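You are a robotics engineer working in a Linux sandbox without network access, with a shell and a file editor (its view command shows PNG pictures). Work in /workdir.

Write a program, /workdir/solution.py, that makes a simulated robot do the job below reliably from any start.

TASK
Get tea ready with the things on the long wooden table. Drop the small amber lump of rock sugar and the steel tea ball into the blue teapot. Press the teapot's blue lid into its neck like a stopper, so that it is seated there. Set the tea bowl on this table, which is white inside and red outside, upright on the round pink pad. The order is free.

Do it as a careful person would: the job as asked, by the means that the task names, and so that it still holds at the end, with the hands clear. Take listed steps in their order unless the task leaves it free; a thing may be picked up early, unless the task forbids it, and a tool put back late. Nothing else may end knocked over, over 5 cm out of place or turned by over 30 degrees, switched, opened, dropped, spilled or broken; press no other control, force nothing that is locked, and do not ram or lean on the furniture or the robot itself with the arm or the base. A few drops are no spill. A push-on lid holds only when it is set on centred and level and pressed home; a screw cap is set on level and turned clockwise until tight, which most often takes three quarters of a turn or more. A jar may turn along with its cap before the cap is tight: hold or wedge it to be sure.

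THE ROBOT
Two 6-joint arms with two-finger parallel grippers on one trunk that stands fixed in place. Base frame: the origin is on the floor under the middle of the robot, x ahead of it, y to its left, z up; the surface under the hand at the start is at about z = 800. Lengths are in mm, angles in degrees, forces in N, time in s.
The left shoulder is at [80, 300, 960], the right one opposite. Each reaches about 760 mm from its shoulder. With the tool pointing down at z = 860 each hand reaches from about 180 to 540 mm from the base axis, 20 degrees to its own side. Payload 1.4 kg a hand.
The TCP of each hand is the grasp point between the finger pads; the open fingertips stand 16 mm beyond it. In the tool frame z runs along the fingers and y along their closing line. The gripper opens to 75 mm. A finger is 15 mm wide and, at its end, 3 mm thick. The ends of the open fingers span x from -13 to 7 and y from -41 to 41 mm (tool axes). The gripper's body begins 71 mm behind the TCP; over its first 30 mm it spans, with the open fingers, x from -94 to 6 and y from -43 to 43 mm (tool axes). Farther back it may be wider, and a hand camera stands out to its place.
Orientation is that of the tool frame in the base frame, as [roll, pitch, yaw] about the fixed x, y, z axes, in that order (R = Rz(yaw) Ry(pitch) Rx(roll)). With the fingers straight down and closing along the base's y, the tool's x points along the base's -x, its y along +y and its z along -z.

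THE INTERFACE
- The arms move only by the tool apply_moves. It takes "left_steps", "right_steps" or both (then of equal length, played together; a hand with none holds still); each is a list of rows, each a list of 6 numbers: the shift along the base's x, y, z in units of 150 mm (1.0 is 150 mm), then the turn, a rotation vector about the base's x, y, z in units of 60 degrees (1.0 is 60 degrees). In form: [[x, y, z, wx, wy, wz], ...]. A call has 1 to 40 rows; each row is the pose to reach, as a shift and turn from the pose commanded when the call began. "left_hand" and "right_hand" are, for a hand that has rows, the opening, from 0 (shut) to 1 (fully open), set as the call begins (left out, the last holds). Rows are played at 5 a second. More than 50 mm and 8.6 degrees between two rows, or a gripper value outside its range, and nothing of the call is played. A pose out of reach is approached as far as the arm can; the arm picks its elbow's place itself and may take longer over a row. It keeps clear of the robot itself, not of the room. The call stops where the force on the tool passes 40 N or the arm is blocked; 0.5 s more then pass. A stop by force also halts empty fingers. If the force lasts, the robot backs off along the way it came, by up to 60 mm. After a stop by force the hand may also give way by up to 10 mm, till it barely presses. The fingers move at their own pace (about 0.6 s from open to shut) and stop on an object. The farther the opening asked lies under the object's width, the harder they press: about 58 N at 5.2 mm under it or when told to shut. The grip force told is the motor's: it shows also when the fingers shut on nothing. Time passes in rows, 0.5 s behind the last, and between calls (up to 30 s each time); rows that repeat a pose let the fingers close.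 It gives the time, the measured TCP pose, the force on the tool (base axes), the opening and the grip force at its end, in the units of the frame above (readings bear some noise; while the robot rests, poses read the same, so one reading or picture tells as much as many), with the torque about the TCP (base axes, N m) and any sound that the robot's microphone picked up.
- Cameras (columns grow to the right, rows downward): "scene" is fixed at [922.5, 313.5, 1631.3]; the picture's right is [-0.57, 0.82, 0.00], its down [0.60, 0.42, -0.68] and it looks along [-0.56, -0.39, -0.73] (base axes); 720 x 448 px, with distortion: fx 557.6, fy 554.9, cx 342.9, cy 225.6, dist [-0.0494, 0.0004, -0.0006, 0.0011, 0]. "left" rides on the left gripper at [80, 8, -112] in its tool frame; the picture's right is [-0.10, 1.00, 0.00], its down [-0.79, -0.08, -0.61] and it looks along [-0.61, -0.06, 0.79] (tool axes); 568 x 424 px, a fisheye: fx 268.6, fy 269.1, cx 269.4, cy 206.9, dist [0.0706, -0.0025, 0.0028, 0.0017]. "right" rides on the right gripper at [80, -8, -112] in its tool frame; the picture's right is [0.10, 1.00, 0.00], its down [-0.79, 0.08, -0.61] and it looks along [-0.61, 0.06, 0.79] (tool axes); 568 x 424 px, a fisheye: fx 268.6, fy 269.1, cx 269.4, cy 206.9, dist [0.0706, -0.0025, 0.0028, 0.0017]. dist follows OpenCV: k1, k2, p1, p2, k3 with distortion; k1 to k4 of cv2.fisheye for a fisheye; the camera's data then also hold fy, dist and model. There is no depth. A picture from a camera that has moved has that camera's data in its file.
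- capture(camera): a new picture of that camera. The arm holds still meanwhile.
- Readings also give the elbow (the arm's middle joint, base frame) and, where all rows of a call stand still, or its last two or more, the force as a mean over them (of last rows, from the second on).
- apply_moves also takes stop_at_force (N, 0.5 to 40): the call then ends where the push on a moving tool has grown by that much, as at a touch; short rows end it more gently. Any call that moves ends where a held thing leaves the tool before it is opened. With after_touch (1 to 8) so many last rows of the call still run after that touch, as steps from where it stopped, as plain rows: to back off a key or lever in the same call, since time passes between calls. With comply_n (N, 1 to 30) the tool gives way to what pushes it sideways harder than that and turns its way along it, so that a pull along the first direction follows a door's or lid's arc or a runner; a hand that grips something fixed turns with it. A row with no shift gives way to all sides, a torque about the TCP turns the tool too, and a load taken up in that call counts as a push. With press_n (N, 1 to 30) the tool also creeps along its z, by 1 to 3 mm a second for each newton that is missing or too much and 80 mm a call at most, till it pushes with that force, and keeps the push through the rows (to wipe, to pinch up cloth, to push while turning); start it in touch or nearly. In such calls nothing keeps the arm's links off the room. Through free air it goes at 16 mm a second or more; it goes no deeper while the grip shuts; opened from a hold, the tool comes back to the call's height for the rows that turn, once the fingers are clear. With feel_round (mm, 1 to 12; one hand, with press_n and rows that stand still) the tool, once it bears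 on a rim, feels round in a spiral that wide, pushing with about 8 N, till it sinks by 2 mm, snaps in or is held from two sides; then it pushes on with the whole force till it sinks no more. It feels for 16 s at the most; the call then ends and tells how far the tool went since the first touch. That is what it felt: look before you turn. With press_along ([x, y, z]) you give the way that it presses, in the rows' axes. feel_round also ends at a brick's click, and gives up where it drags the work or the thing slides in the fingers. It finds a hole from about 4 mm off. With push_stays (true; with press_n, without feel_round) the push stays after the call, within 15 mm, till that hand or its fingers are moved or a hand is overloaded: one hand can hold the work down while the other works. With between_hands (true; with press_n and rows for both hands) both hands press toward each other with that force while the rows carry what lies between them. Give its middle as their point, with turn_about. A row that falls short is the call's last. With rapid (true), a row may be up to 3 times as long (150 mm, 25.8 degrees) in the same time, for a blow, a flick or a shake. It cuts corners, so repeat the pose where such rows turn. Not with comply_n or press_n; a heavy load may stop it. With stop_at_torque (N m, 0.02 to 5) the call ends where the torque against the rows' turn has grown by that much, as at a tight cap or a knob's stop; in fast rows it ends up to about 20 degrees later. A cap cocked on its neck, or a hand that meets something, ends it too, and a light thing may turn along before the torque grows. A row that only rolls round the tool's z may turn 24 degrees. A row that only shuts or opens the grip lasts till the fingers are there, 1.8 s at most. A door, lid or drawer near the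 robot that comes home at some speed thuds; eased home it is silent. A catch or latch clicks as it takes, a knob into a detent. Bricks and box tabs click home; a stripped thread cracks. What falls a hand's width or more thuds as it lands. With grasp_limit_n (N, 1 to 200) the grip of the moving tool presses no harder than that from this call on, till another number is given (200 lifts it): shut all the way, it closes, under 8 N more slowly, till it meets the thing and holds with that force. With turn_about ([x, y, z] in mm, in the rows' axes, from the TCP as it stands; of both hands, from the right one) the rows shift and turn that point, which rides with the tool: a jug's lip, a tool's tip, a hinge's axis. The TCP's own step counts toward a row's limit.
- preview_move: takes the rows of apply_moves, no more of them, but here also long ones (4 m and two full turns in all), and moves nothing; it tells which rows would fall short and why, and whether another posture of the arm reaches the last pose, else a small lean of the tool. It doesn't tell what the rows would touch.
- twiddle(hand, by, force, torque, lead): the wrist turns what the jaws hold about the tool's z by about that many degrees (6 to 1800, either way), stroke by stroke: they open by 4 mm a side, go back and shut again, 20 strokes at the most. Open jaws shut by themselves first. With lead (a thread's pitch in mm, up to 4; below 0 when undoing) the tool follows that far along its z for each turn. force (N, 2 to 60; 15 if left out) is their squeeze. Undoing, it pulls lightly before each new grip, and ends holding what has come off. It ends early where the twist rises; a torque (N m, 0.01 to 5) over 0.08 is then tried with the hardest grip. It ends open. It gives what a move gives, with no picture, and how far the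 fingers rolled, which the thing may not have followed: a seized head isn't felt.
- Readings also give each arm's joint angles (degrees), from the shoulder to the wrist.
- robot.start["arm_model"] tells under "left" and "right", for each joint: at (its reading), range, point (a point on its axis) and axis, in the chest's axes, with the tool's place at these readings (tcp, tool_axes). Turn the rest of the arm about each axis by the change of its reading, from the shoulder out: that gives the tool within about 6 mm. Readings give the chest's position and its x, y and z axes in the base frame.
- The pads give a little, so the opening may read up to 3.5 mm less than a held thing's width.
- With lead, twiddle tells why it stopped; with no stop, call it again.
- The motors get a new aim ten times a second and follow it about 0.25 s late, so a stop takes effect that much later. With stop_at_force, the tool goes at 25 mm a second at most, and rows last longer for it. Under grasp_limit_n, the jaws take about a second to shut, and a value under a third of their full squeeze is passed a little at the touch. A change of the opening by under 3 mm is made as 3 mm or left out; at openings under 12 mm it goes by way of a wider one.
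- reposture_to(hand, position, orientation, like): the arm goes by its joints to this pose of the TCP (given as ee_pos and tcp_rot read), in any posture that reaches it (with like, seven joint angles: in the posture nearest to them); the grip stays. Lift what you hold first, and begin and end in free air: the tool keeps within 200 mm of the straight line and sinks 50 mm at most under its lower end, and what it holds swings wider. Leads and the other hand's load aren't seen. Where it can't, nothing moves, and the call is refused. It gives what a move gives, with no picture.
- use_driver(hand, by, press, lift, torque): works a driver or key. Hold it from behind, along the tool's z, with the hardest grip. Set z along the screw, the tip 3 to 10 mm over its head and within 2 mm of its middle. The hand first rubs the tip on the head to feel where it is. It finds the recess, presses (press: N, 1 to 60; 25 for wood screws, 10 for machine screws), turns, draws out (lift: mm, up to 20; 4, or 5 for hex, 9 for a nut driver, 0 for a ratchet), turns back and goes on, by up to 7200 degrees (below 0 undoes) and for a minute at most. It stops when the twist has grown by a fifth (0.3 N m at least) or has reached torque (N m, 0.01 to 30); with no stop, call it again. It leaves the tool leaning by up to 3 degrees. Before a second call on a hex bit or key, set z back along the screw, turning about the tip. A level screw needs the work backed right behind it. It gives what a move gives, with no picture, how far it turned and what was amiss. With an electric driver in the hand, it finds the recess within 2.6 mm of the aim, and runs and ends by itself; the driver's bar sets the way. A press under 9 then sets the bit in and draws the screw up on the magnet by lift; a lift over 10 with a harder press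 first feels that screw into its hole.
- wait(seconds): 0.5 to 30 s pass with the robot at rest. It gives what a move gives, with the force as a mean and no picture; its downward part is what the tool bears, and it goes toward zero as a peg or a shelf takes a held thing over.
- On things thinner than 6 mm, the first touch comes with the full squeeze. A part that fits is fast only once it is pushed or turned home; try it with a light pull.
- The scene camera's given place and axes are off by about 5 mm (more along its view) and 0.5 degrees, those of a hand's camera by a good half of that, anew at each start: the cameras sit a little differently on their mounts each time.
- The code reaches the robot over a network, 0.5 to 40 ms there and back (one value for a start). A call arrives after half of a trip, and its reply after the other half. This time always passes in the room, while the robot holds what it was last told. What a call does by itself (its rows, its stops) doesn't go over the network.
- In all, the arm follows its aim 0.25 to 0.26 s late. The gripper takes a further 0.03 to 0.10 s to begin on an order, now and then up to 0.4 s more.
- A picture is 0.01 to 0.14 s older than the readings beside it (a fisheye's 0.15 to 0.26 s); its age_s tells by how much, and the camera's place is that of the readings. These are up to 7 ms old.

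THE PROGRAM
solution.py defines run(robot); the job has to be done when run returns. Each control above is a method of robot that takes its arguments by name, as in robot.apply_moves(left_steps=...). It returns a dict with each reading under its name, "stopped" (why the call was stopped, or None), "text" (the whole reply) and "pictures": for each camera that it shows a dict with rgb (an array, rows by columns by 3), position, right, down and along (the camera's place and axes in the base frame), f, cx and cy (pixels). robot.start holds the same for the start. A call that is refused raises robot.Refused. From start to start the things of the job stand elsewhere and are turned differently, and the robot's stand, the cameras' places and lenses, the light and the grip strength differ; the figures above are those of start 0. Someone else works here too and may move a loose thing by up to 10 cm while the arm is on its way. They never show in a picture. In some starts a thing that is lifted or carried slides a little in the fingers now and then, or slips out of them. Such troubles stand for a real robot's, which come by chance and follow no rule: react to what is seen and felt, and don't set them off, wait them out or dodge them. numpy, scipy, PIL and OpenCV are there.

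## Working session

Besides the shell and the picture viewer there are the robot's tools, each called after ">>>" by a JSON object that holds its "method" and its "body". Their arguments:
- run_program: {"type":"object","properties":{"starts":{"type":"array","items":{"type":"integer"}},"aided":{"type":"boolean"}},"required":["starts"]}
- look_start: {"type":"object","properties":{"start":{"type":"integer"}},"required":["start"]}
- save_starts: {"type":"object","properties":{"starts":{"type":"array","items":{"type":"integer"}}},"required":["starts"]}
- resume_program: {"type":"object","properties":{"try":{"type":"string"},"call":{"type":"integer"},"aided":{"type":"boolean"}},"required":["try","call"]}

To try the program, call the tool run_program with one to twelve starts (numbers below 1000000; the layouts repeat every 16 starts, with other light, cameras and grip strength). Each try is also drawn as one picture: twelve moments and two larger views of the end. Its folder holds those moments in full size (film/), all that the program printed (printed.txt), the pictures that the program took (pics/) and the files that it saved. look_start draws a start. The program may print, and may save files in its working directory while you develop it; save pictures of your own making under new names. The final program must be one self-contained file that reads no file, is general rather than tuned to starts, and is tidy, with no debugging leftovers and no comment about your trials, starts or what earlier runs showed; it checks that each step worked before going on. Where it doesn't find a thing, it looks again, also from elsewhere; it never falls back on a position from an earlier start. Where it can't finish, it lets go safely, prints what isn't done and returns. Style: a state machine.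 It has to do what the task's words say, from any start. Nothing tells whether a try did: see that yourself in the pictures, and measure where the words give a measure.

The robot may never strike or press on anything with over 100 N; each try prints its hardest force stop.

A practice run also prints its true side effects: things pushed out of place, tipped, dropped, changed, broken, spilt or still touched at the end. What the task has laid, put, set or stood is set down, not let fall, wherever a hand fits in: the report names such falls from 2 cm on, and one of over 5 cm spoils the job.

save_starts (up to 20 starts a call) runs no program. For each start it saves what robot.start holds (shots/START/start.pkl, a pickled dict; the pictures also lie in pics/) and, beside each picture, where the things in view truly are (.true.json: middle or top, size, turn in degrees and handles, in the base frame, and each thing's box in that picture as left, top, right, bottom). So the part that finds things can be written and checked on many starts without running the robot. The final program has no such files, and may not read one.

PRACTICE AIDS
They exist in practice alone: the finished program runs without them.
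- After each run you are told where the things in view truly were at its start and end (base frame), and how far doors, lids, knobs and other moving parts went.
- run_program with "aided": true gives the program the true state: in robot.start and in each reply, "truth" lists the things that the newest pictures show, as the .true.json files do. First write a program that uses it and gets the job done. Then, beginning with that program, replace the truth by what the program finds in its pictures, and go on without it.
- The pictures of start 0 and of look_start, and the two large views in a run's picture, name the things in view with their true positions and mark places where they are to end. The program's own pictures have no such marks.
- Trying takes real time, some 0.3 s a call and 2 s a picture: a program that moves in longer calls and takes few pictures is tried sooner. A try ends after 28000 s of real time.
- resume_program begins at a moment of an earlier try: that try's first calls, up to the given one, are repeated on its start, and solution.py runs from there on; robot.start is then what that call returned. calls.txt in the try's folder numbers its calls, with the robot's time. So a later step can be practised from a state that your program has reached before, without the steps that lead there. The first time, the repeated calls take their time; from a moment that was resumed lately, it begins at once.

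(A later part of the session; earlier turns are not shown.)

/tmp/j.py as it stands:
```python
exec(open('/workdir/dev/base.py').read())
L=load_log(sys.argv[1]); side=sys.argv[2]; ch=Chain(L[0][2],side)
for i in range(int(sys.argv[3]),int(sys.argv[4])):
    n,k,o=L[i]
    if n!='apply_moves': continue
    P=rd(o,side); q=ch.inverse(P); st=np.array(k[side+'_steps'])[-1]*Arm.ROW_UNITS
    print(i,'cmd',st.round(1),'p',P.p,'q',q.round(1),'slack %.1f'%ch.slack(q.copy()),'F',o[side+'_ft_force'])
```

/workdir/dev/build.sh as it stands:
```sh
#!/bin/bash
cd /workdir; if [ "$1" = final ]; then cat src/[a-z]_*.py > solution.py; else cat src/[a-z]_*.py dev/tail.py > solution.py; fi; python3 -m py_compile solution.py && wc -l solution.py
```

```bash
cd /workdir; for r in runs/061*; do echo == $r; sed -n '/STATE seat/,/STATE choose/p' $r/trace.txt | grep -v "stage\|locate\|!!" | cut -c1-150; done; echo; sed -n '/STATE fetch tea bowl/,$p' runs/061_start5020/trace.txt | cut -c1-170;  echo; sed -n '/STATE fetch tea bowl/,$p' runs/061_start5012/trace.txt | cut -c1-170
```

```text
== runs/061_start5011
#74 STATE seat lid
   #76 look 338 [ 2.2 -1.4 -3.  -0.5 -0.1 -0. ]
   #76 load None [ 0.1 -0.1 -0.1  0.2  0.1 -0.2] at [445.7  43.7 942. ] tilt 0.8 fits 0.75 0.73 0.70 0.47 0.12
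   #82 load None [-0.1  0.1  0.2 -0.1 -0.1  0.1] at [438.9  44.  927.6] tilt 0.1 fits 0.77 0.75 0.71 0.23 0.10
   #88 load None [ 0. -0. -0.  0.  0. -0.] at [439.1  44.2 919.5] tilt 0.2 fits 0.79 0.46 0.68 0.34 0.17
   #93 settled [-0.4 -0.   2.7  0.  -0.1 -0. ]
   #96 load None [ 0.2 -0.  -0.6  0.1 -0.1  0.1] at [441.7  45.3 906.8] tilt 1.2 fits 0.64 0.66 0.62 0.49 0.04
#96 STATE press lid
   #98 exert [  4.8   4.  -38. ] felt [-3.8 -3.2 30.4] moved [-2.4 -0.6  1.  -0.3  0.3  0.3]
   #100 exert [  4.8   4.  -38. ] felt [-3.8 -3.2 30.4] moved [-0.2  0.6 -1.  -0.3  0.2  0. ]
   #101 load None [-0.8  0.3  1.  -0.3 -1.   0.3] at [440.6  44.5 906.6] tilt 1.4 fits 0.77 0.55 0.70 0.43 0.27
   #102 grip right 48 -> 48.3 0.1 [439.3  42.7 950.2] lean 41
   #104 covered True
#104 STATE choose lid
== runs/061_start5012
#77 STATE seat lid
   #79 load None [ 0.2  0.1 -1.4 -0.3  0.4  0.3] at [ 519.  -259.8  946.8] tilt 0.8 fits 0.82 0.79 0.79 0.15 0.09
   #82 load None [-0.2 -0.2  0.   0.   0.  -0. ] at [ 517.1 -260.1  928.3] tilt 0.2 fits 0.88 0.84 0.78 0.17 0.15
   #86 load None [ 0.3  0.2 -1.1 -0.   0.3  0.3] at [ 515.5 -258.7  919. ] tilt 0.2 fits 0.84 0.86 0.73 0.43 0.17
   #92 load None [-0.3 -0.1 -0.1  0.3 -0.6  0.1] at [ 519.4 -258.8  906.2] tilt 1.6 fits 0.79 0.82 0.71 0.32 0.17
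#92 STATE press lid
   #94 exert [  6.2   0.5 -38. ] felt [-5.  -0.4 30.4] moved [ 1.8  0.2  0.1  0.1 -0.4 -0. ]
   #96 exert [  6.2   0.5 -38. ] felt [-5.  -0.4 30.4] moved [ 1.  -0.5  0.4  0.1  0.  -0.1]
   #97 load None [ 1.   0.  -1.4  0.2  1.8  0.1] at [ 520.8 -258.9  907.3] tilt 0.3 fits 0.68 0.75 0.62 0.52 0.24
   #98 grip right 48 -> 48.3 0.0 [ 520.2 -259.2  948.3] lean 42
   #100 covered True
#100 STATE choose lid
== runs/061_start5017
#80 STATE seat lid
   #82 look 273 [ 1.3 -2.5 -1.6 -0.9 -0.1 -0. ]
   #82 load None [-0.3  0.   0.6 -0.1 -0.1  0.1] at [431.8  58.1 942.3] tilt 0.9 fits 0.80 0.54 0.73 0.23 0.19
   #88 load None [-1.   0.   1.9 -0.3 -0.8  0.2] at [428.2  59.8 927.7] tilt 1.1 fits 0.61 0.61 0.69 0.38 0.21
   #93 load None [ 1.5  0.1 -2.8  0.4  1.1 -0.4] at [425.1  53.7 920.5] tilt 1.4 fits 0.76 0.66 0.57 0.61 0.17
   #99 load None [-1.1 -0.   2.2  0.2 -0.8 -0.2] at [428.6  60.9 906.3] tilt 1.6 fits 0.55 0.52 0.58 0.32 0.21
#99 STATE press lid
   #101 exert [  4.4   4.4 -38. ] felt [-3.5 -3.5 30.4] moved [ 1.7  1.3 -0.7  0.1 -0.4  0.2]
   #103 exert [  4.4   4.4 -38. ] felt [-3.5 -3.5 30.4] moved [ 0.8  0.8  0.1  0.2 -0.2  0. ]
   #104 load None [ 0.3 -0.1 -0.7 -0.3 -0.   0.2] at [431.4  62.3 906.1] tilt 2.2 fits 0.50 0.46 0.67 0.62 0.19
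   #105 grip right 48 -> 47.9 0.0 [425.9  56.3 952. ] lean 41
   #107 covered True
#107 STATE choose lid
== runs/061_start5020
#76 STATE seat lid
   #78 load None [-1.3 -0.7  1.3  0.7 -1.4 -0.5] at [522.8 179.2 947. ] tilt 1.2 fits 0.78 0.80 0.93 0.84 0.13
   #81 load None [ 0.7  0.1 -1.3 -0.3  0.7 -0.2] at [517.9 185.1 929. ] tilt 0.7 fits 0.78 0.85 0.75 0.32 0.15
   #83 load None [-0.5  0.   1.  -0.1 -0.4  0.1] at [520.6 184.3 917.5] tilt 0.4 fits 0.84 0.76 0.78 0.47 0.15
   #90 load None [-0.1 -0.1 -0.3  0.2 -0.3 -0.2] at [520.9 182.3 906.6] tilt 1.0 fits 0.80 0.76 0.70 0.60 0.17
#90 STATE press lid
   #92 exert [  6.   -1.4 -38. ] felt [-4.8  1.1 30.4] moved [ 1.9  0.1 -0.6 -0.  -0.3 -0.1]
   #94 exert [  6.   -1.4 -38. ] felt [-4.8  1.1 30.4] moved [ 0.2  0.6 -0.3 -0.1  0.2  0.2]
   #95 load None [ 0.1  0.2 -0.5 -0.3 -0.4 -0.2] at [522.1 182.6 906.3] tilt 1.5 fits 0.73 0.78 0.69 0.35 0.17
   #96 grip left 48 -> 47.9 0.1 [518.  183.6 947.8] lean 40
   #98 covered True
#98 STATE choose lid
== runs/061_start5022
#77 STATE seat lid
   #79 look 382 [-4.   2.7 -6.4 -0.6  0.2  0.2]
   #79 load None [ 0.   0.1 -0.  -0.1  0.1  0.1] at [475.4  88.5 940.3] tilt 1.2 fits 0.86 0.80 0.78 0.62 0.17
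   #85 load None [ 0.  -0.  -0.1 -0.  -0.   0. ] at [480.6  90.  931. ] tilt 0.4 fits 0.80 0.79 0.80 0.33 0.15
   #90 settled [-1.1 -0.9 -3.7 -0.3  0.4 -0. ]
   #91 load None [ 0.3  0.2 -0.5  0.1  0.3 -0.1] at [482.   89.5 924.3] tilt 0.3 fits 0.82 0.58 0.64 0.53 0.12
   #98 load None [-1.1 -0.4  2.5 -0.1 -1.   0.1] at [486.8  91.8 906.2] tilt 2.1 fits 0.71 0.46 0.65 0.46 0.21
#98 STATE press lid
   #100 exert [  4.3   4.5 -38. ] felt [-3.4 -3.6 30.4] moved [-1.2 -1.6  3.9 -0.4  0.5  0.2]
   #102 exert [  4.3   4.5 -38. ] felt [-3.4 -3.6 30.4] moved [-1.4  1.  -3.9 -0.4  0.   0.2]
   #103 load None [-0.6  0.1 -0.   0.  -1.2 -0. ] at [485.4  89.2 906.2] tilt 2.4 fits 0.80 0.43 0.67 0.37 0.22
   #104 grip right 48 -> 48.5 0.0 [479.8  82.6 952.4] lean 40
   #106 covered True
#106 STATE choose lid

#100 STATE fetch tea bowl
   #102 locate tea bowl 1 True [392.1 183.4 800. ]  [-1.2  1.2  0.5] (K 0.97 0.6) (0.65 0.97 0.6) (0.52 0.32 0.7 @378,175)
   #103 settled [ 0.7 -2.8  0.9 -0.5 -0.5 -0.2]
   #104 locate tea bowl 1 True [392.  183.9 800.2]  [-0.1  0.5  0.2] (K 0.64 0.5) (0.62 0.32 0.5 @386,175) (0.47 0.38 0.5 @418,129)
   #106 locate tea bowl 1 True [390.4 185.3 800.5]  [-1.6  1.5  0.3] (K 0.76 0.3) (0.55 0.86 0.3)
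   #107 grip left 0 -> 4.9 34.2 [355.4 148.4 846.8] lean 45
#108 STATE carry tea bowl
   #110 load None [ 0.4 -1.7  0.2  0.2  1.8  0.8] at [390.3 183.1 832.3] tilt 1.9 fits 0.07 0.31 0.30 0.98 0.22
#110 STATE set_down tea bowl
   #111 stage [385.8 337.7 827.8] miss [-3.7 -2.5 -3.4]
   #112 stage [524.  389.9 840.5] miss [-1.  -2.6 -2.2]
   #113 stage [671.8 368.6 848.2] miss [-0.5 -1.7 -5. ]
   #114 stage [751.3 235.8 850. ] miss [ 1.6  0.1 -3.8]
   #115 locate pad 1 True [788.3 236.5 800.5]  [-1.5  4.6  1.4] (K 0.57 0.4) (0.68 0.57 0.4) (0.47 0.32 0.4 @810,222) (0.47 0.48 0.4 @780,243)
   #115 load None [-0.7  1.2  2.2  0.1 -0.2 -0.2] at [753.5 235.7 849.3] tilt 0.7 fits 0.09 0.37 0.51 0.93 0.21
Setback: something holds the left hand back
#117 STATE recover tea bowl
   #118 settled [ 0.9 -0.   5.2 -0.1 -0.3  0.1]
#118 STATE carry tea bowl
   #120 load None [ 0.3 -0.5 -0.8  0.   0.1  0. ] at [747.1 236.4 836.3] tilt 1.6 fits 0.02 0.20 0.17 0.98 0.20
#120 STATE set_down tea bowl
   #121 stage [747.8 239.4 856.6] miss [-0.5 -0.9  1.1]
   #122 locate pad 1 True [788.1 237.2 801. ]  [-0.2  0.7  0.5] (K 0.64 0.4) (0.68 0.43 0.4 @781,238) (0.47 0.57 0.4 @779,243)
   #122 load None [-0.6  1.   1.5 -0.1 -0.2 -0. ] at [748.4 236.1 854.6] tilt 0.5 fits 0.06 0.35 0.23 0.93 0.17
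   #123 settled [ 0.7 -0.9 -3.   0.1 -0.2 -0.1]
   #125 load None [ 0.4 -0.9 -1.2  0.1  0.1 -0. ] at [750.9 241.  819.2] tilt 0.9 fits 0.09 0.34 0.25 0.98 0.19
   #126 grip left 32 -> 31.9 0.1 [707.2 208.7 862.7] lean 46
   #128 locate tea bowl 1 True [742.5 243.  815.8]  [-8.4  2.  -3.4] (K 0.62 1.0) (0.81 0.57 1.0)
#128 STATE choose tea bowl
END calls 131 cpu 29 MB 287

#102 STATE fetch tea bowl
   #104 locate tea bowl 1 True [ 389.2 -258.7  799.8]  [-2.6 -1.5  0.1] (K 0.85 0.7) (0.74 0.78 0.7)
   #106 locate tea bowl 1 True [ 389.4 -258.6  799.6]  [ 0.3  0.2 -0.2] (K 0.88 0.6) (0.71 0.46 0.6 @385,-261)
   #111 locate tea bowl 1 True [ 388.7 -258.6  800. ]  [-0.7  0.   0.4] (K 0.87 0.4) (0.45 0.33 0.3 @370,-383)
   #112 grip right 0 -> 6.2 50.4 [ 358.  -218.1  844.4] lean 45
  #113 !! stopped in row 5 (right hand): the held thing left the tool; the commanded pose is now the measured one []
Setback: the right arm has stopped: stopped in row 5 (right hand): the held thing left the tool; the commanded pose is now the measured one
#113 STATE recover tea bowl
   #114 grip right 14 -> 14.1 0.2 [ 353.9 -218.9  877.7] lean 45
#115 STATE choose tea bowl
#117 STATE search tea bowl
   #128 locate tea bowl 5 True [ 402.2 -262.4  801.1]   (0.71 0.88 2.1)
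#128 STATE fetch tea bowl
   #130 locate tea bowl 1 True [ 399.5 -262.3  799. ]  [-2.8  0.1 -2.1] (K 0.59 0.7) (0.74 0.67 0.7) (0.50 0.26 0.5 @417,-301) (0.49 0.33 0.5 @452,-313)
   #132 locate tea bowl 1 True [ 399.3 -262.2  798.7]  [-0.2  0.1 -0.3] (K 0.76 0.6) (0.68 0.54 0.6)
   #137 locate tea bowl 1 True [ 399.3 -262.3  799.7]  [ 0.  -0.1  1. ] (K 0.46 0.4) (0.45 0.52 0.5)
   #138 grip right 0 -> 6.0 53.2 [ 367.3 -221.8  843.8] lean 45
#139 STATE carry tea bowl
   #141 load None [-3.9  2.5  0.2  0.4 -0.1 -0.3] at [ 395.5 -257.4  831.2] tilt 0.2 fits 0.11 0.33 0.28 0.95 0.16
#141 STATE set_down tea bowl
   #142 stage [ 386.6 -398.8  827.4] miss [-4.9  2.6 -2.6]
   #143 stage [ 528.3 -464.5  837.5] miss [ 0.6  2.7 -4.5]
   #144 stage [ 660.1 -464.8  850.6] miss [ 0.3  2.6 -2.8]
   #145 stage [ 750.  -263.3  849.7] miss [ 1.5  2.7 -3.9]
   #146 locate pad 1 True [ 784.4 -268.5  799.5]  [-4.  -4.1  0.7] (K 0.52 0.4) (0.68 0.57 0.4) (0.54 0.39 0.4 @807,-258) (0.44 0.50 0.4 @776,-275)
   #146 load None [-0.4  2.6 -1.6  2.9  0.3  4.4] at [ 746.9 -263.4  850.8] tilt 1.9 fits 0.07 0.47 0.24 0.95 0.11
   #149 settled [-0.   2.3  1.5  0.1  0.2  0.2]
   #151 load None [ 0.9  1.5 -2.2  3.   2.2  3.9] at [ 746.8 -264.5  818. ] tilt 0.6 fits 0.09 0.41 0.26 1.00 0.25
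   #152 grip right 32 -> 32.1 0.0 [ 713.5 -234.7  859.3] lean 44
   #154 locate tea bowl 1 True [ 750.  -265.   817.3]  [ 3.1 -0.6 -0.7] (K 0.62 1.0) (0.80 0.60 1.0)
#154 STATE choose tea bowl
END calls 157 cpu 33 MB 345
```

```bash
cd /workdir; python3 /tmp/j.py runs/061_start5020 left 111 128; grep -l "holds the" runs/*/printed.txt
```

```text
111 cmd [ -3.7 159.3  -6.9  -0.2   1.9  -0.2] p [346.8 305.8 872.4] q [  6.9 -16.8 138.7  20.6  22.   55.8] slack 22.3 F [-3.1, -2.1, -0.8]
112 cmd [136.7  51.3   9.4  -0.4  -0.7  -0. ] p [484.5 357.9 884.5] q [ 13.2  13.8 106.1  23.9  26.7  61. ] slack 39.2 F [-4.9, -0.3, -0.2]
113 cmd [147.1 -22.5   9.9  -0.3  -0.9   0.4] p [632.3 336.1 893.1] q [ 6.7 41.5 62.7 36.5 22.8 55. ] slack 21.9 F [-6.3, -1.2, -1.9]
114 cmd [  76.1 -134.8    0.3    0.4   -0.5    0.1] p [710.8 203.  895.4] q [-7.9 67.3 15.5 53.8 12.6 43.8] slack 3.0 F [-9.8, 1.7, -1.3]
116 cmd [ -1.5  -0.7 -21.4   0.7  -0.2  -0.2] p [707.2 202.2 863.6] q [-8.1 66.2 24.4 47.  12.2 43.9] slack 6.6 F [7.0, -0.2, -0.6]
117 cmd [ 1.8 -0.   9.5  0.1 -1.1 -0.1] p [707.  202.2 863.8] q [-8.3 65.6 25.5 46.2 11.6 44.2] slack 7.0 F [5.7, 0.3, -2.7]
118 cmd [-2.1  0.3 13.1  0.2  1.1  0. ] p [706.  202.2 883.6] q [-8.3 66.  20.2 51.5 11.6 44.3] slack 4.9 F [6.2, 0.2, -1.3]
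121 cmd [ 0.8  6.7 23.9 -0.8 -2.   0.2] p [705.9 205.4 903.2] q [-7.9 63.5 21.2 51.5 12.  44.2] slack 5.3 F [15.0, -2.0, 0.2]
123 cmd [  1.7   3.8 -24.7  -0.1  -0.4  -0. ] p [706.9 210.  881.3] q [-7.4 62.8 27.9 45.4 12.5 44.3] slack 7.9 F [7.8, -0.3, -0.5]
124 cmd [ -0.7  -1.6 -28.4   0.3   0.6  -0. ] p [708.  208.9 864.4] q [-7.5 62.6 32.4 40.3 12.3 44.3] slack 9.7 F [-7.3, 0.4, -1.0]
126 cmd [0. 0. 0. 0. 0. 0.] p [705.6 208.5 862.5] q [-7.6 62.6 32.4 40.9 12.2 44.1] slack 9.8 F [-2.0, 1.2, -0.4]
127 cmd [-46.8  23.   57.1  -0.2  -0.5   0.2] p [667.1 231.1 920.5] q [-5.8 45.4 52.1 36.7 13.3 45.8] slack 17.6 F [13.0, -1.0, 0.7]
runs/055_start5011/printed.txt
runs/059_start5022/printed.txt
runs/061_start5020/printed.txt
```

```bash
cd /workdir; dev/build.sh final; md5sum solution.py; cp solution.py old/solution_062_final.py; diff solution.py old/solution_059_final.py; grep -c "pickle\|open(\|truth\|_grasps" solution.py
```

```text
1838 solution.py
10a46ab23ee0a7d2929e5fdeb472a427  solution.py
1325c1325
<         return best_turn(world, arm, upright(world.pot.seat), held.inverse(), thing.opening, (thing,), onward=45 * UP)
---
>         return best_turn(world, arm, upright(world.pot.seat), held.inverse(), thing.opening, (thing,))
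0
```

>>> {"method": "run_program", "body": {"starts": [5026,5027,5028,5029,5030,5031]}}

```text
start 5026: the program ran to its end; ended at 255 s after 151 calls; force stops 0; side effects: none; picture: runs/062_start5026/film.png
truly, at the start (base frame, mm): rock sugar lump middle [438.0, 73.0, 808.0], turned 68.0 degrees; teapot middle [466.0, -118.0, 858.0], turned -96.0 degrees; filled tea ball middle [292.0, 78.0, 832.0], turned 172.0 degrees; teapot lid middle [571.0, -446.0, 827.0], turned -96.0 degrees; tea bowl middle [318.0, -95.0, 827.0], turned 86.0 degrees; quilted pot pad middle [740.0, -215.0, 807.0]
truly, at the end (base frame, mm): rock sugar lump middle [457.0, -132.0, 815.0], turned -85.0 degrees; teapot middle [466.0, -117.0, 858.0], turned -96.0 degrees; teapot lid middle [466.0, -116.0, 931.0], turned -51.0 degrees; tea bowl middle [730.0, -217.0, 842.0], turned 34.0 degrees; quilted pot pad middle [740.0, -215.0, 807.0]
Setback: the tea ball has moved
Setback: the lid does not sit right
Setback: something holds the right hand back

start 5027: the program ran to its end; ended at 228 s after 132 calls; force stops 0; side effects: none; picture: runs/062_start5027/film.png
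truly, at the start (base frame, mm): rock sugar lump middle [587.0, 213.0, 808.0], turned 61.0 degrees; teapot middle [446.0, 46.0, 858.0], turned 89.0 degrees; filled tea ball middle [477.0, 294.0, 832.0], turned -102.0 degrees; teapot lid middle [451.0, -220.0, 827.0], turned -122.0 degrees; tea bowl middle [290.0, 90.0, 827.0], turned 90.0 degrees; quilted pot pad middle [690.0, -15.0, 807.0]
truly, at the end (base frame, mm): rock sugar lump middle [423.0, 54.0, 815.0], turned -91.0 degrees; teapot middle [446.0, 46.0, 858.0], turned 89.0 degrees; filled tea ball middle [475.0, 16.0, 834.0], turned -153.0 degrees; teapot lid middle [445.0, 40.0, 931.0], turned -91.0 degrees; tea bowl middle [679.0, -19.0, 842.0], turned 44.0 degrees; quilted pot pad middle [690.0, -15.0, 807.0]

start 5028: the program ran to its end; ended at 287 s after 172 calls; force stops 0; side effects: none; picture: runs/062_start5028/film.png
truly, at the start (base frame, mm): rock sugar lump middle [656.0, 36.0, 808.0], turned 118.0 degrees; teapot middle [520.0, -254.0, 858.0], turned 90.0 degrees; filled tea ball middle [424.0, -67.0, 832.0], turned 21.0 degrees; teapot lid middle [416.0, -463.0, 827.0], turned -119.0 degrees; tea bowl middle [390.0, -258.0, 827.0], turned 90.0 degrees; quilted pot pad middle [790.0, -265.0, 807.0]
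truly, at the end (base frame, mm): rock sugar lump middle [500.0, -269.0, 816.0], turned -79.0 degrees; teapot middle [521.0, -254.0, 858.0], turned 90.0 degrees; teapot lid middle [520.0, -258.0, 931.0], turned -88.0 degrees; tea bowl middle [752.0, -265.0, 842.0], turned 105.0 degrees; quilted pot pad middle [790.0, -265.0, 807.0]
Setback: the lid does not sit right
Setback: something holds the right hand back

start 5029: the program ran to its end; ended at 242 s after 135 calls; force stops 0; side effects: none; picture: runs/062_start5029/film.png
truly, at the start (base frame, mm): rock sugar lump middle [477.0, 270.0, 808.0], turned -93.0 degrees; teapot middle [420.0, 29.0, 858.0], turned 90.0 degrees; filled tea ball middle [399.0, 262.0, 832.0], turned 36.0 degrees; teapot lid middle [445.0, -259.0, 827.0], turned 44.0 degrees; tea bowl middle [269.0, -73.0, 827.0], turned 171.0 degrees; quilted pot pad middle [690.0, -65.0, 807.0]
truly, at the end (base frame, mm): rock sugar lump middle [392.0, 22.0, 814.0], turned 30.0 degrees; teapot middle [420.0, 29.0, 858.0], turned 90.0 degrees; filled tea ball middle [455.0, 14.0, 837.0], turned 9.0 degrees; teapot lid middle [420.0, 27.0, 931.0], turned 79.0 degrees; tea bowl middle [678.0, -63.0, 842.0], turned 91.0 degrees; quilted pot pad middle [690.0, -65.0, 807.0]

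start 5030: the program ran to its end; ended at 230 s after 133 calls; force stops 0; side effects: none; picture: runs/062_start5030/film.png
truly, at the start (base frame, mm): rock sugar lump middle [595.0, 346.0, 808.0], turned -85.0 degrees; teapot middle [435.0, 153.0, 858.0], turned 96.0 degrees; filled tea ball middle [478.0, 320.0, 832.0], turned -176.0 degrees; teapot lid middle [400.0, -214.0, 827.0], turned 36.0 degrees; tea bowl middle [290.0, 125.0, 827.0], turned 90.0 degrees; quilted pot pad middle [690.0, 35.0, 807.0]
truly, at the end (base frame, mm): teapot middle [435.0, 153.0, 858.0], turned 96.0 degrees; teapot lid middle [437.0, 148.0, 931.0], turned 70.0 degrees; tea bowl middle [695.0, 29.0, 842.0], turned 146.0 degrees; quilted pot pad middle [690.0, 35.0, 807.0]

start 5031: the program ran to its end; ended at 214 s after 118 calls; force stops 0; side effects: none; picture: runs/062_start5031/film.png
truly, at the start (base frame, mm): rock sugar lump middle [382.0, 350.0, 808.0], turned 149.0 degrees; teapot middle [420.0, 193.0, 858.0], turned 90.0 degrees; filled tea ball middle [367.0, 425.0, 832.0], turned -147.0 degrees; teapot lid middle [437.0, -163.0, 827.0], turned 58.0 degrees; tea bowl middle [276.0, 150.0, 827.0], turned 2.0 degrees; quilted pot pad middle [690.0, 35.0, 807.0]
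truly, at the end (base frame, mm): teapot middle [420.0, 192.0, 858.0], turned 90.0 degrees; teapot lid middle [422.0, 189.0, 931.0], turned 92.0 degrees; tea bowl middle [684.0, 39.0, 843.0], turned 59.0 degrees; quilted pot pad middle [690.0, 35.0, 807.0]
```

```bash
cd /workdir; for s in 5026 5028; do echo == $s; awk '{printf "%s:%s%s ", $1, $2, ($4=="capture"?"C":"")}' runs/062_start$s/calls.txt | cut -c600-2000; echo; ls runs/062_start$s/pics/*.png | xargs -n1 basename | sed 's/.png//' | tr '\n' ' '; echo; done
```

```text
== 5026
6.5 72:146.5C 73:148.5 74:149.4 75:149.5C 76:150.8 77:151.7 78:152.7 79:153.6 80:156.1 81:157.6 82:157.6C 83:157.8C 84:163.8 85:163.8C 86:165.8 87:166.7 88:167.6 89:167.6C 90:169.4 91:170.3 92:170.3C 93:172.9 94:172.9C 95:175.1 96:175.1C 97:177.3 98:177.3C 99:178.0C 100:180.2 101:181.6 102:182.9 103:182.9C 104:183.1C 105:185.1 106:185.1C 107:187.1 108:188.1 109:188.1C 110:190.1 111:190.1C 112:192.9 113:192.9C 114:193.5C 115:196.4 116:198.5 117:201.1 118:202.5 119:202.5C 120:204.6 121:206.9 122:207.0C 123:211.6 124:211.6C 125:215.7 126:215.7C 127:217.9 128:218.0C 129:220.0 130:220.9 131:220.9C 132:222.1 133:223.1 134:224.0 135:227.3 136:228.8 137:228.8C 138:229.0C 139:233.8 140:236.5 141:239.8 142:242.4 143:242.4C 144:244.2 145:245.9 146:245.9C 147:247.8 148:250.1 149:250.1C 150:254.8 151:254.8C 

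000_left 000_right 000_scene 005_left 007_left 011_right 013_right 016_scene 017_scene 020_right 021_scene 025_scene 028_right 030_right 032_right 036_scene 037_right 039_right 043_right 050_right 052_scene 055_left 057_left 059_left 066_scene 067_left 071_left 075_left 083_right 085_scene 087_right 089_right 093_right 101_scene 102_right 104_right 109_right 112_right 114_right 116_right 119_right 120_right 124_scene 125_right 127_right 130_right 132_right 135_right 136_right 141_right 145_right 147_scene 149_right 151_right 154_right 161_scene 162_right 168_right 171_right 174_right 176_scene 
== 5028
134.2 73:135.7 74:135.7C 75:135.9C 76:142.3 77:147.8 78:147.9C 79:150.2 80:151.6 81:151.6C 82:154.2 83:155.6 84:157.7 85:163.9 86:164.0C 87:172.4 88:172.4C 89:174.6 90:174.6C 91:176.7 92:176.8C 93:178.8 94:178.8C 95:181.7 96:183.2 97:183.2C 98:183.3C 99:188.3 100:188.3C 101:190.6 102:191.5 103:191.5C 104:193.4 105:194.3 106:195.3 107:196.2 108:197.1 109:197.1C 110:199.1 111:200.0 112:201.7 113:201.8C 114:204.1 115:204.1C 116:206.4 117:206.4C 118:207.2C 119:209.5 120:210.8 121:212.1 122:212.2C 123:212.3C 124:214.3 125:214.3C 126:216.7 127:217.6 128:218.5 129:218.5C 130:220.8 131:221.7 132:221.7C 133:224.8 134:224.8C 135:225.5C 136:229.0 137:230.3 138:232.7 139:234.0 140:234.1C 141:236.3 142:238.7 143:238.7C 144:242.6 145:242.6C 146:247.9 147:248.0C 148:250.0 149:250.0C 150:252.0 151:252.9 152:253.9 153:254.8 154:255.7 155:255.7C 156:259.2 157:260.7 158:260.7C 159:260.8C 160:264.5 161:267.4 162:269.7 163:272.9 164:272.9C 165:274.8 166:276.6 167:276.6C 168:278.5 169:280.9 170:280.9C 171:286.7 172:286.7C 

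000_left 000_right 000_scene 005_left 007_left 011_right 013_right 016_scene 017_scene 020_right 022_right 024_right 030_scene 031_right 034_right 037_right 044_right 047_scene 050_left 052_left 054_left 064_scene 065_left 070_left 074_left 076_scene 080_right 083_right 086_right 092_scene 093_right 097_right 100_right 106_right 109_scene 111_right 113_right 115_right 119_scene 120_right 122_right 125_right 132_right 136_right 139_right 141_right 142_right 146_scene 147_right 149_right 153_right 156_right 159_right 160_right 165_right 169_right 171_scene 173_right 175_right 182_right 185_scene 186_right 191_right 195_right 198_right 200_scene 
```

>>> {"method": "save_starts", "body": {"starts": [5026,5028]}}

```text
shots/5026: start.pkl, pics/000_scene.true.json, pics/000_right.true.json, pics/000_left.true.json
shots/5028: start.pkl, pics/000_scene.true.json, pics/000_right.true.json, pics/000_left.true.json
```

View /workdir/runs/062_start5028/film.png

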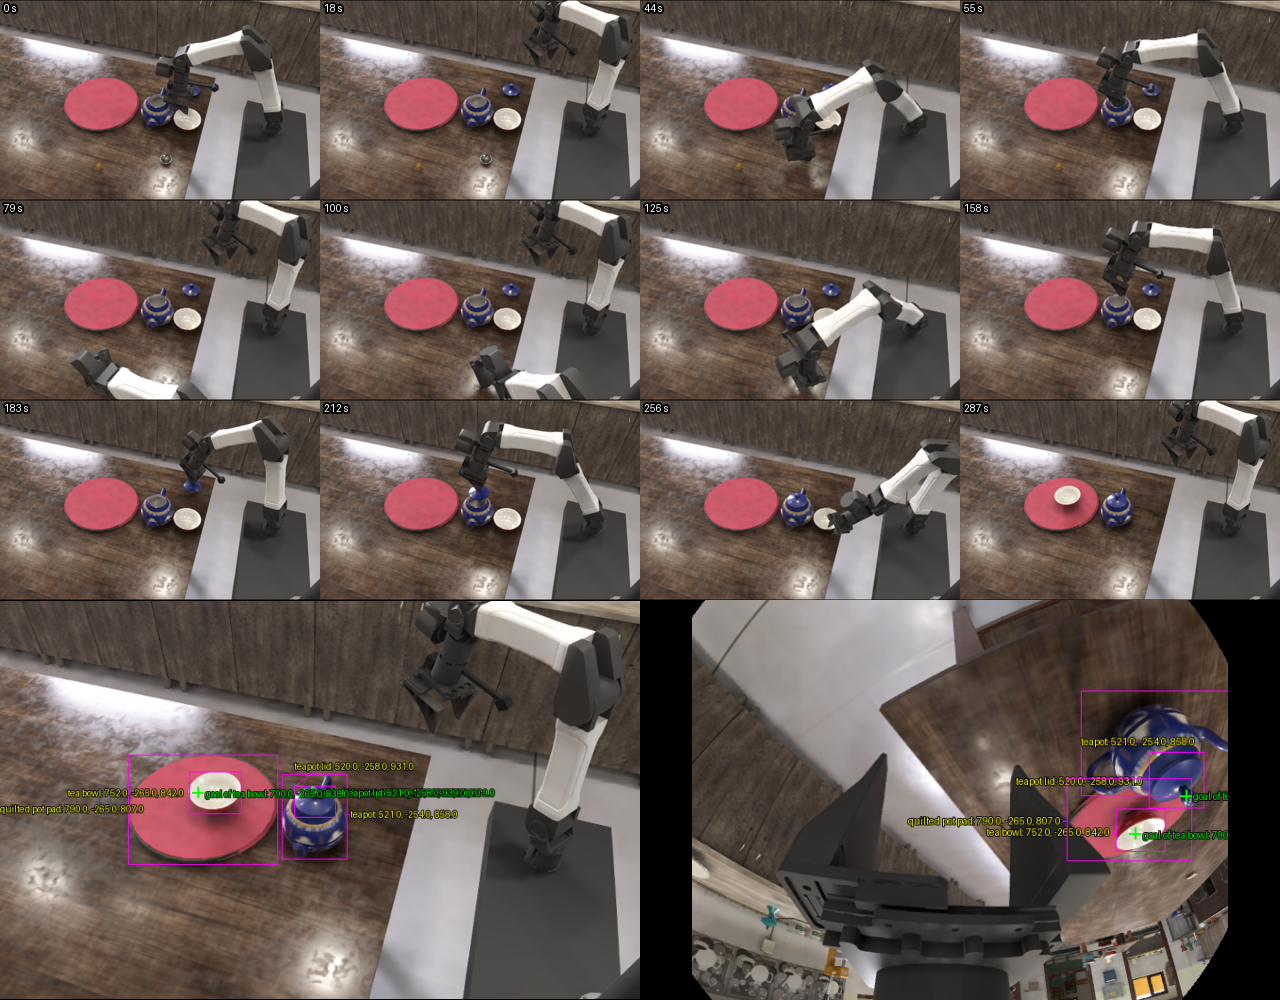

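```bash
cd /workdir; python3 dev/offline.py runs/062_start5028 5028 120 160 | cut -c1-200; python3 - <<'E'
import cv2,numpy as np
ims=[]
for n in (125,132,136,139,141,156):
    im=cv2.imread('/workdir/pics/off_%03d.png'%n)[0:480,250:850].copy(); cv2.putText(im,str(n),(8,24),0,.8,(0,255,255),2); ims.append(im)
cv2.imwrite('/workdir/pics/m.png',np.vstack([np.hstack(ims[:3]),np.hstack(ims[3:])]))
E
python3 dev/offline.py runs/062_start5026 5026 102 136 | cut -c1-200
```

```text
pad [ 789.65 -265.31  799.06]
teapot [ 521.42 -258.23  800.85]
tea bowl [ 392.1  -258.22  799.98]
lid [ 418.71 -464.17  800.87]
sugar [658.79  35.51 799.27]
tea ball [426.19 -67.38 798.93]
111_right.png q [-24.65  10.37  93.09  55.    -0.1    0.7 ] slack 34.0 look [ 0.81  0.89  0.41  0.17 -0.33  0.13] tcp [ 386.46 -449.15  920.2 ] lean 21.7
113_right.png q [-24.24  15.12  95.89  47.28   0.22   0.85] slack 35.2 look [-0.69  0.37 -0.52  0.27  0.18 -0.21] tcp [ 397.71 -452.32  883.25] lean 21.6
115_right.png q [-24.32  21.23  96.95  39.7    0.64   0.79] slack 35.6 look [ 0.24  0.26  0.17 -0.2   0.01 -0.02] tcp [ 411.23 -460.1   846.26] lean 22.1
120_right.png q [-24.21  18.53  93.07  47.3    0.73   0.73] slack 34.0 look [-0.71 -0.61 -0.66  0.05 -0.06  0.03] tcp [ 407.14 -458.74  875.2 ] lean 21.1
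    pot [ 521.35 -260.48  800.19] lid-seat [-107.84 -200.6   -73.82] axis [-0.06  0.02  1.  ] tilt 3.5 dheld [-3.83  1.48  0.12 -0.2  -4.44  0.05]
122_right.png q [ 5.33 35.57 40.75 83.66  0.48  0.37] slack 13.1 look [-0.25 -1.03  0.56  0.01 -0.13 -0.11] tcp [ 515.55 -260.96  991.86] lean 19.9
    pot [ 518.91 -258.79  800.17] lid-seat [ 0.64 -1.49 43.79] axis [-0.01  0.    1.  ] tilt 0.5 dheld [ 1.36 -0.15 -1.62  0.27  1.93  0.03]
125_right.png q [ 5.5  33.84 48.1  78.19  0.31  0.43] slack 16.0 look [ 0.25 -0.12 -0.41 -0.08  0.06  0.06] tcp [ 513.12 -259.38  971.56] lean 19.7
    pot [ 518.93 -258.7   800.21] lid-seat [-1.66  0.14 23.28] axis [-0.01  0.    1.  ] tilt 0.6 dheld [-0.27  0.03  0.26 -0.06 -0.39  0.02]
132_right.png q [ 5.44 35.28 48.   78.14  0.32  0.4 ] slack 16.0 look [ 0.18  0.86  0.13  0.08 -0.03  0.06] tcp [ 514.17 -258.99  961.23] lean 18.5
    pot [ 519.01 -258.67  800.21] lid-seat [-1.63  0.28 12.87] axis [ 0.02 -0.01  1.  ] tilt 1.3 dheld [-0.02 -0.17 -0.   -0.45  0.49  0.16]
136_right.png q [ 5.52 33.34 51.76 75.3   0.83  0.39] slack 17.5 look [ 0.06  0.37  0.48 -0.02  0.01  0.05] tcp [ 511.99 -259.71  959.5 ] lean 19.5
    pot [ 518.97 -258.71  800.37] lid-seat [-3.29 -0.66 11.19] axis [0.01 0.01 1.  ] tilt 0.8 dheld [ 0.27  0.08 -0.25  0.51  0.43  0.08]
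139_right.png q [ 5.53 33.02 52.48 74.59  0.78  0.41] slack 17.8 look [-0.18 -0.17  0.8  -0.04 -0.14  0.01] tcp [ 512.02 -259.67  959.52] lean 19.9
    pot [ 518.79 -258.74  800.9 ] lid-seat [-1.95 -0.4  10.09] axis [-0.01  0.    1.  ] tilt 0.7 dheld [-0.54  0.1   0.87 -0.15 -0.77  0.07]
141_right.png q [ 5.37 33.72 51.55 75.24  0.74  0.33] slack 17.4 look [-0.25  1.06  0.59  0.   -0.05  0.08] tcp [ 512.72 -259.68  959.07] lean 19.5
    pot [ 518.9  -258.76  800.48] lid-seat [-2.72 -0.52 10.41] axis [0.02 0.01 1.  ] tilt 1.1 dheld [ 0.89 -0.03 -0.73  0.19  1.29  0.13]
142_right.png q [ 5.38 33.73 51.56 75.2   0.75  0.34] slack 17.4 look [ 0.07 -0.04 -0.07 -0.    0.   -0.01] tcp [ 512.94 -259.62  958.96] lean 19.6
    pot [ 519.  -258.7  800.4] lid-seat [-3.57 -0.8  11.02] axis [0.03 0.01 1.  ] tilt 1.9 dheld [ 0.73 -0.2  -0.92 -0.    0.88  0.18]
147_right.png q [ 5.42 36.81 37.45 87.46  0.7   0.35] slack 11.8 look [ 0.03 -0.03 -0.84  0.01  0.05  0.  ] tcp [ 510.75 -259.66  996.42] lean 18.2
    pot [ 519.29 -258.74  800.44] lid-seat [-7.14 -0.72 48.19] axis [0.05 0.01 1.  ] tilt 3.1 dheld [ 0.12  0.13  0.17  0.17 -0.15  0.14]
149_right.png q [ 5.26 33.95 44.39 80.91 -0.01  0.08] slack 14.6 look [-0.07  0.58 -1.33 -0.02  0.29  0.08] tcp [ 514.48 -258.17  986.93] lean 20.4
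    pot [ 519.13 -258.82  800.38] lid-seat [-1.72  1.48 38.88] axis [ 0.02 -0.    1.  ] tilt 1.0 dheld [ 0.06  0.01 -0.06  0.09  0.03  0.01]
153_right.png q [ 5.04 31.92 51.25 75.21 -0.   -0.3 ] slack 17.3 look [ 0.19 -1.21  0.68  0.02 -0.17 -0.14] tcp [ 514.11 -261.55  972.55] lean 21.5
    pot [ 519.16 -258.8   800.15] lid-seat [-1.48 -2.   24.93] axis [0. 0. 1.] tilt 0.1 dheld [ 0.12 -0.03 -0.2   0.08  0.18  0.04]
156_right.png q [ 5.4  31.44 54.32 72.54  0.24 -0.28] slack 18.5 look [ 0.23 -0.94  0.29  0.04 -0.02 -0.07] tcp [ 513.7  -260.38  962.66] lean 21.6
    pot [ 519.14 -258.83  800.37] lid-seat [-1.5  -0.87 14.65] axis [-0.    0.01  1.  ] tilt 0.3 dheld [-0.21  0.02  0.27  0.06 -0.12  0.09]
159_right.png q [ 5.36 31.11 57.93 68.51  0.11  0.07] slack 20.0 look [-0.28  0.56 -0.36 -0.07 -0.02  0.08] tcp [ 515.88 -259.21  949.36] lean 22.3
    pot [ 518.98 -258.76  800.52] lid-seat [1.71 0.45 2.12] axis [0.05 0.01 1.  ] tilt 3.1 dheld [-0.61  0.01 -0.69  0.28  3.99 -0.03]
160_right.png q [ 5.36 31.11 57.93 68.51  0.11  0.07] slack 20.0 look [ 0.03 -0.04 -0.01  0.01 -0.    0.  ] tcp [ 515.91 -259.25  949.34] lean 22.3
    pot [ 519.13 -258.8   800.29] lid-seat [1.76 0.52 2.22] axis [0.05 0.01 1.  ] tilt 3.0 dheld [-0.13  0.05  0.18 -0.   -0.14  0.06]
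pad [ 740.29 -211.53  798.95]
teapot [ 469.41 -112.21  800.17]
tea bowl [321.9  -93.85 799.8 ]
lid [ 576.43 -442.33  801.4 ]
sugar [440.36  73.98 799.6 ]
tea ball [294.65  79.37 799.49]
093_right.png q [-14.54  53.23  43.77  61.73   3.19  -1.94] slack 14.3 look [-0.18  0.21  0.25 -0.01  0.06 -0.09] tcp [ 571.06 -440.    848.28] lean 22.2
102_right.png q [-14.61  52.75  38.03  68.75   2.51  -2.12] slack 12.0 look [-2.15  0.36  0.69 -0.28  0.16 -0.72] tcp [ 566.68 -437.78  877.22] lean 21.3
    pot [ 469.41 -112.21  800.17] lid-seat [ 101.55 -326.3   -72.96] axis [-0.05  0.02  1.  ] tilt 3.0 dheld [-3.49 -0.48 -0.71  0.57 -3.89 -0.22]
104_right.png q [25.33 35.98 39.97 86.58  1.68 -2.22] slack 12.8 look [ 0.34 -0.71 -1.1  -0.14  0.01  0.14] tcp [ 468.49 -109.96  990.78] lean 18.2
    pot [ 468.08 -109.52  799.89] lid-seat [ 1.79  1.79 40.21] axis [ 0.01 -0.02  1.  ] tilt 1.3 dheld [-0.25  0.47  0.62 -0.89 -0.31  0.58]
109_right.png q [25.79 32.82 49.14 79.87  2.97 -2.19] slack 16.5 look [-0.11  0.23  0.06  0.   -0.01  0.05] tcp [ 464.56 -111.54  973.45] lean 18.9
    pot [ 467.98 -109.35  799.65] lid-seat [-0.76 -0.61 22.81] axis [-0.02 -0.    1.  ] tilt 1.0 dheld [-0.17 -0.14  0.39  0.22 -0.13 -0.26]
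112_right.png q [25.77 33.4  50.05 78.98  2.94 -2.2 ] slack 16.8 look [ 0.23  0.13  0.24  0.   -0.04  0.01] tcp [ 465.28 -111.26  965.42] lean 18.3
    pot [ 468.01 -109.37  799.86] lid-seat [ 0.15 -0.2  14.2 ] axis [-0.01 -0.    1.  ] tilt 0.8 dheld [-0.55 -0.01  0.54 -0.16 -0.41 -0.07]
114_right.png q [25.81 32.97 52.12 77.27  2.76 -2.12] slack 17.6 look [ 0.22 -0.89  0.72  0.01 -0.04 -0.03] tcp [ 464.5  -111.65  960.  ] lean 18.4
    pot [ 468.18 -109.31  799.53] lid-seat [-2.63 -1.51 10.3 ] axis [0.02 0.   1.  ] tilt 1.0 dheld [ 1.61 -0.15 -1.77 -0.32  1.87  0.14]
116_right.png q [25.68 32.65 52.87 76.45  2.72 -2.14] slack 17.9 look [-0.18  0.92  0.15 -0.02 -0.03  0.1 ] tcp [ 465.19 -111.32  959.33] lean 18.8
    pot [ 468.04 -109.31  799.71] lid-seat [-1.62 -0.97  9.04] axis [ 0.02 -0.    1.  ] tilt 1.1 dheld [ 0.22  0.1   0.35 -0.2   0.39  0.07]
119_right.png q [25.65 32.78 53.1  75.83  2.71 -2.15] slack 18.0 look [-0.19  0.12  0.71  0.04 -0.08  0.02] tcp [ 466.64 -110.68  958.24] lean 19.2
    pot [ 468.18 -109.45  799.69] lid-seat [-1.64 -0.81  8.4 ] axis [0.05 0.02 1.  ] tilt 3.2 dheld [ 1.51  0.   -0.96  0.64  2.62 -0.24]
120_right.png q [25.65 32.79 53.14 75.77  2.7  -2.16] slack 18.1 look [-0.    0.12  0.05 -0.01  0.   -0.  ] tcp [ 466.76 -110.53  958.14] lean 19.2
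    pot [ 468.24 -109.35  799.58] lid-seat [-2.62 -1.27  9.31] axis [0.07 0.03 1.  ] tilt 4.2 dheld [ 0.81 -0.01 -1.24 -0.09  1.04  0.1 ]
125_right.png q [25.71 36.67 38.37 89.5   2.88 -2.23] slack 12.0 look [-0.36 -0.45 -1.82 -0.04  0.14 -0.1 ] tcp [ 461.99 -113.15  991.6 ] lean 16.1
    pot [ 468.05 -109.53  800.37] lid-seat [-8.96 -4.62 41.53] axis [0.11 0.05 0.99] tilt 6.8 dheld [-0.24  0.03  0.67  0.06 -0.43 -0.01]
127_right.png q [25.47 29.28 51.12 77.93  1.09 -6.57] slack 17.2 look [-0.58  1.77  0.52 -0.09 -0.02  0.27] tcp [ 463.85 -110.23  991.78] lean 22.4
    pot [ 468.32 -109.36  799.86] lid-seat [-3.29  0.18 42.29] axis [0.01 0.01 1.  ] tilt 0.9 dheld [ 0.33  0.04 -0.26 -0.    0.3  -0.  ]
130_right.png q [25.05 27.97 57.31 72.42  0.53 -6.92] slack 19.7 look [ 0.17 -0.19 -0.4  -0.02  0.01  0.04] tcp [ 464.72 -112.25  973.49] lean 23.1
    pot [ 468.23 -109.2   799.37] lid-seat [-1.64 -1.47 24.39] axis [ 0. -0.  1.] tilt 0.3 dheld [-0.26 -0.14  0.22 -0.14 -0.27  0.06]
132_right.png q [25.16 27.09 61.18 68.62  0.53 -6.9 ] slack 21.3 look [ 0.44 -0.81 -0.07  0.06  0.02 -0.07] tcp [ 465.21 -112.13  962.88] lean 23.9
    pot [ 468.1  -109.47  799.71] lid-seat [-0.45 -0.6  13.55] axis [-0.02 -0.01  1.  ] tilt 1.0 dheld [-0.11  0.13 -0.02  0.37 -0.1  -0.16]
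135_right.png q [25.2  26.56 65.14 64.14  0.54 -6.88] slack 22.9 look [ 0.04 -0.21  0.25 -0.01 -0.01 -0.03] tcp [ 467.02 -111.21  950.23] lean 24.9
    pot [ 468.03 -109.36  799.8 ] lid-seat [2.8  0.97 1.55] axis [0.03 0.01 1.  ] tilt 1.8 dheld [-0.94  0.06 -0.3  -0.36  3.84  0.14]
136_right.png q [25.2  26.56 65.14 64.14  0.54 -6.88] slack 22.9 look [-0.1   0.   -0.11  0.02 -0.02 -0.01] tcp [ 466.92 -111.21  950.12] lean 25.0
    pot [ 467.91 -109.37  799.8 ] lid-seat [1.86 0.55 2.15] axis [0.04 0.02 1.  ] tilt 2.5 dheld [ 0.66  0.1  -1.09 -0.14  0.67  0.13]
```

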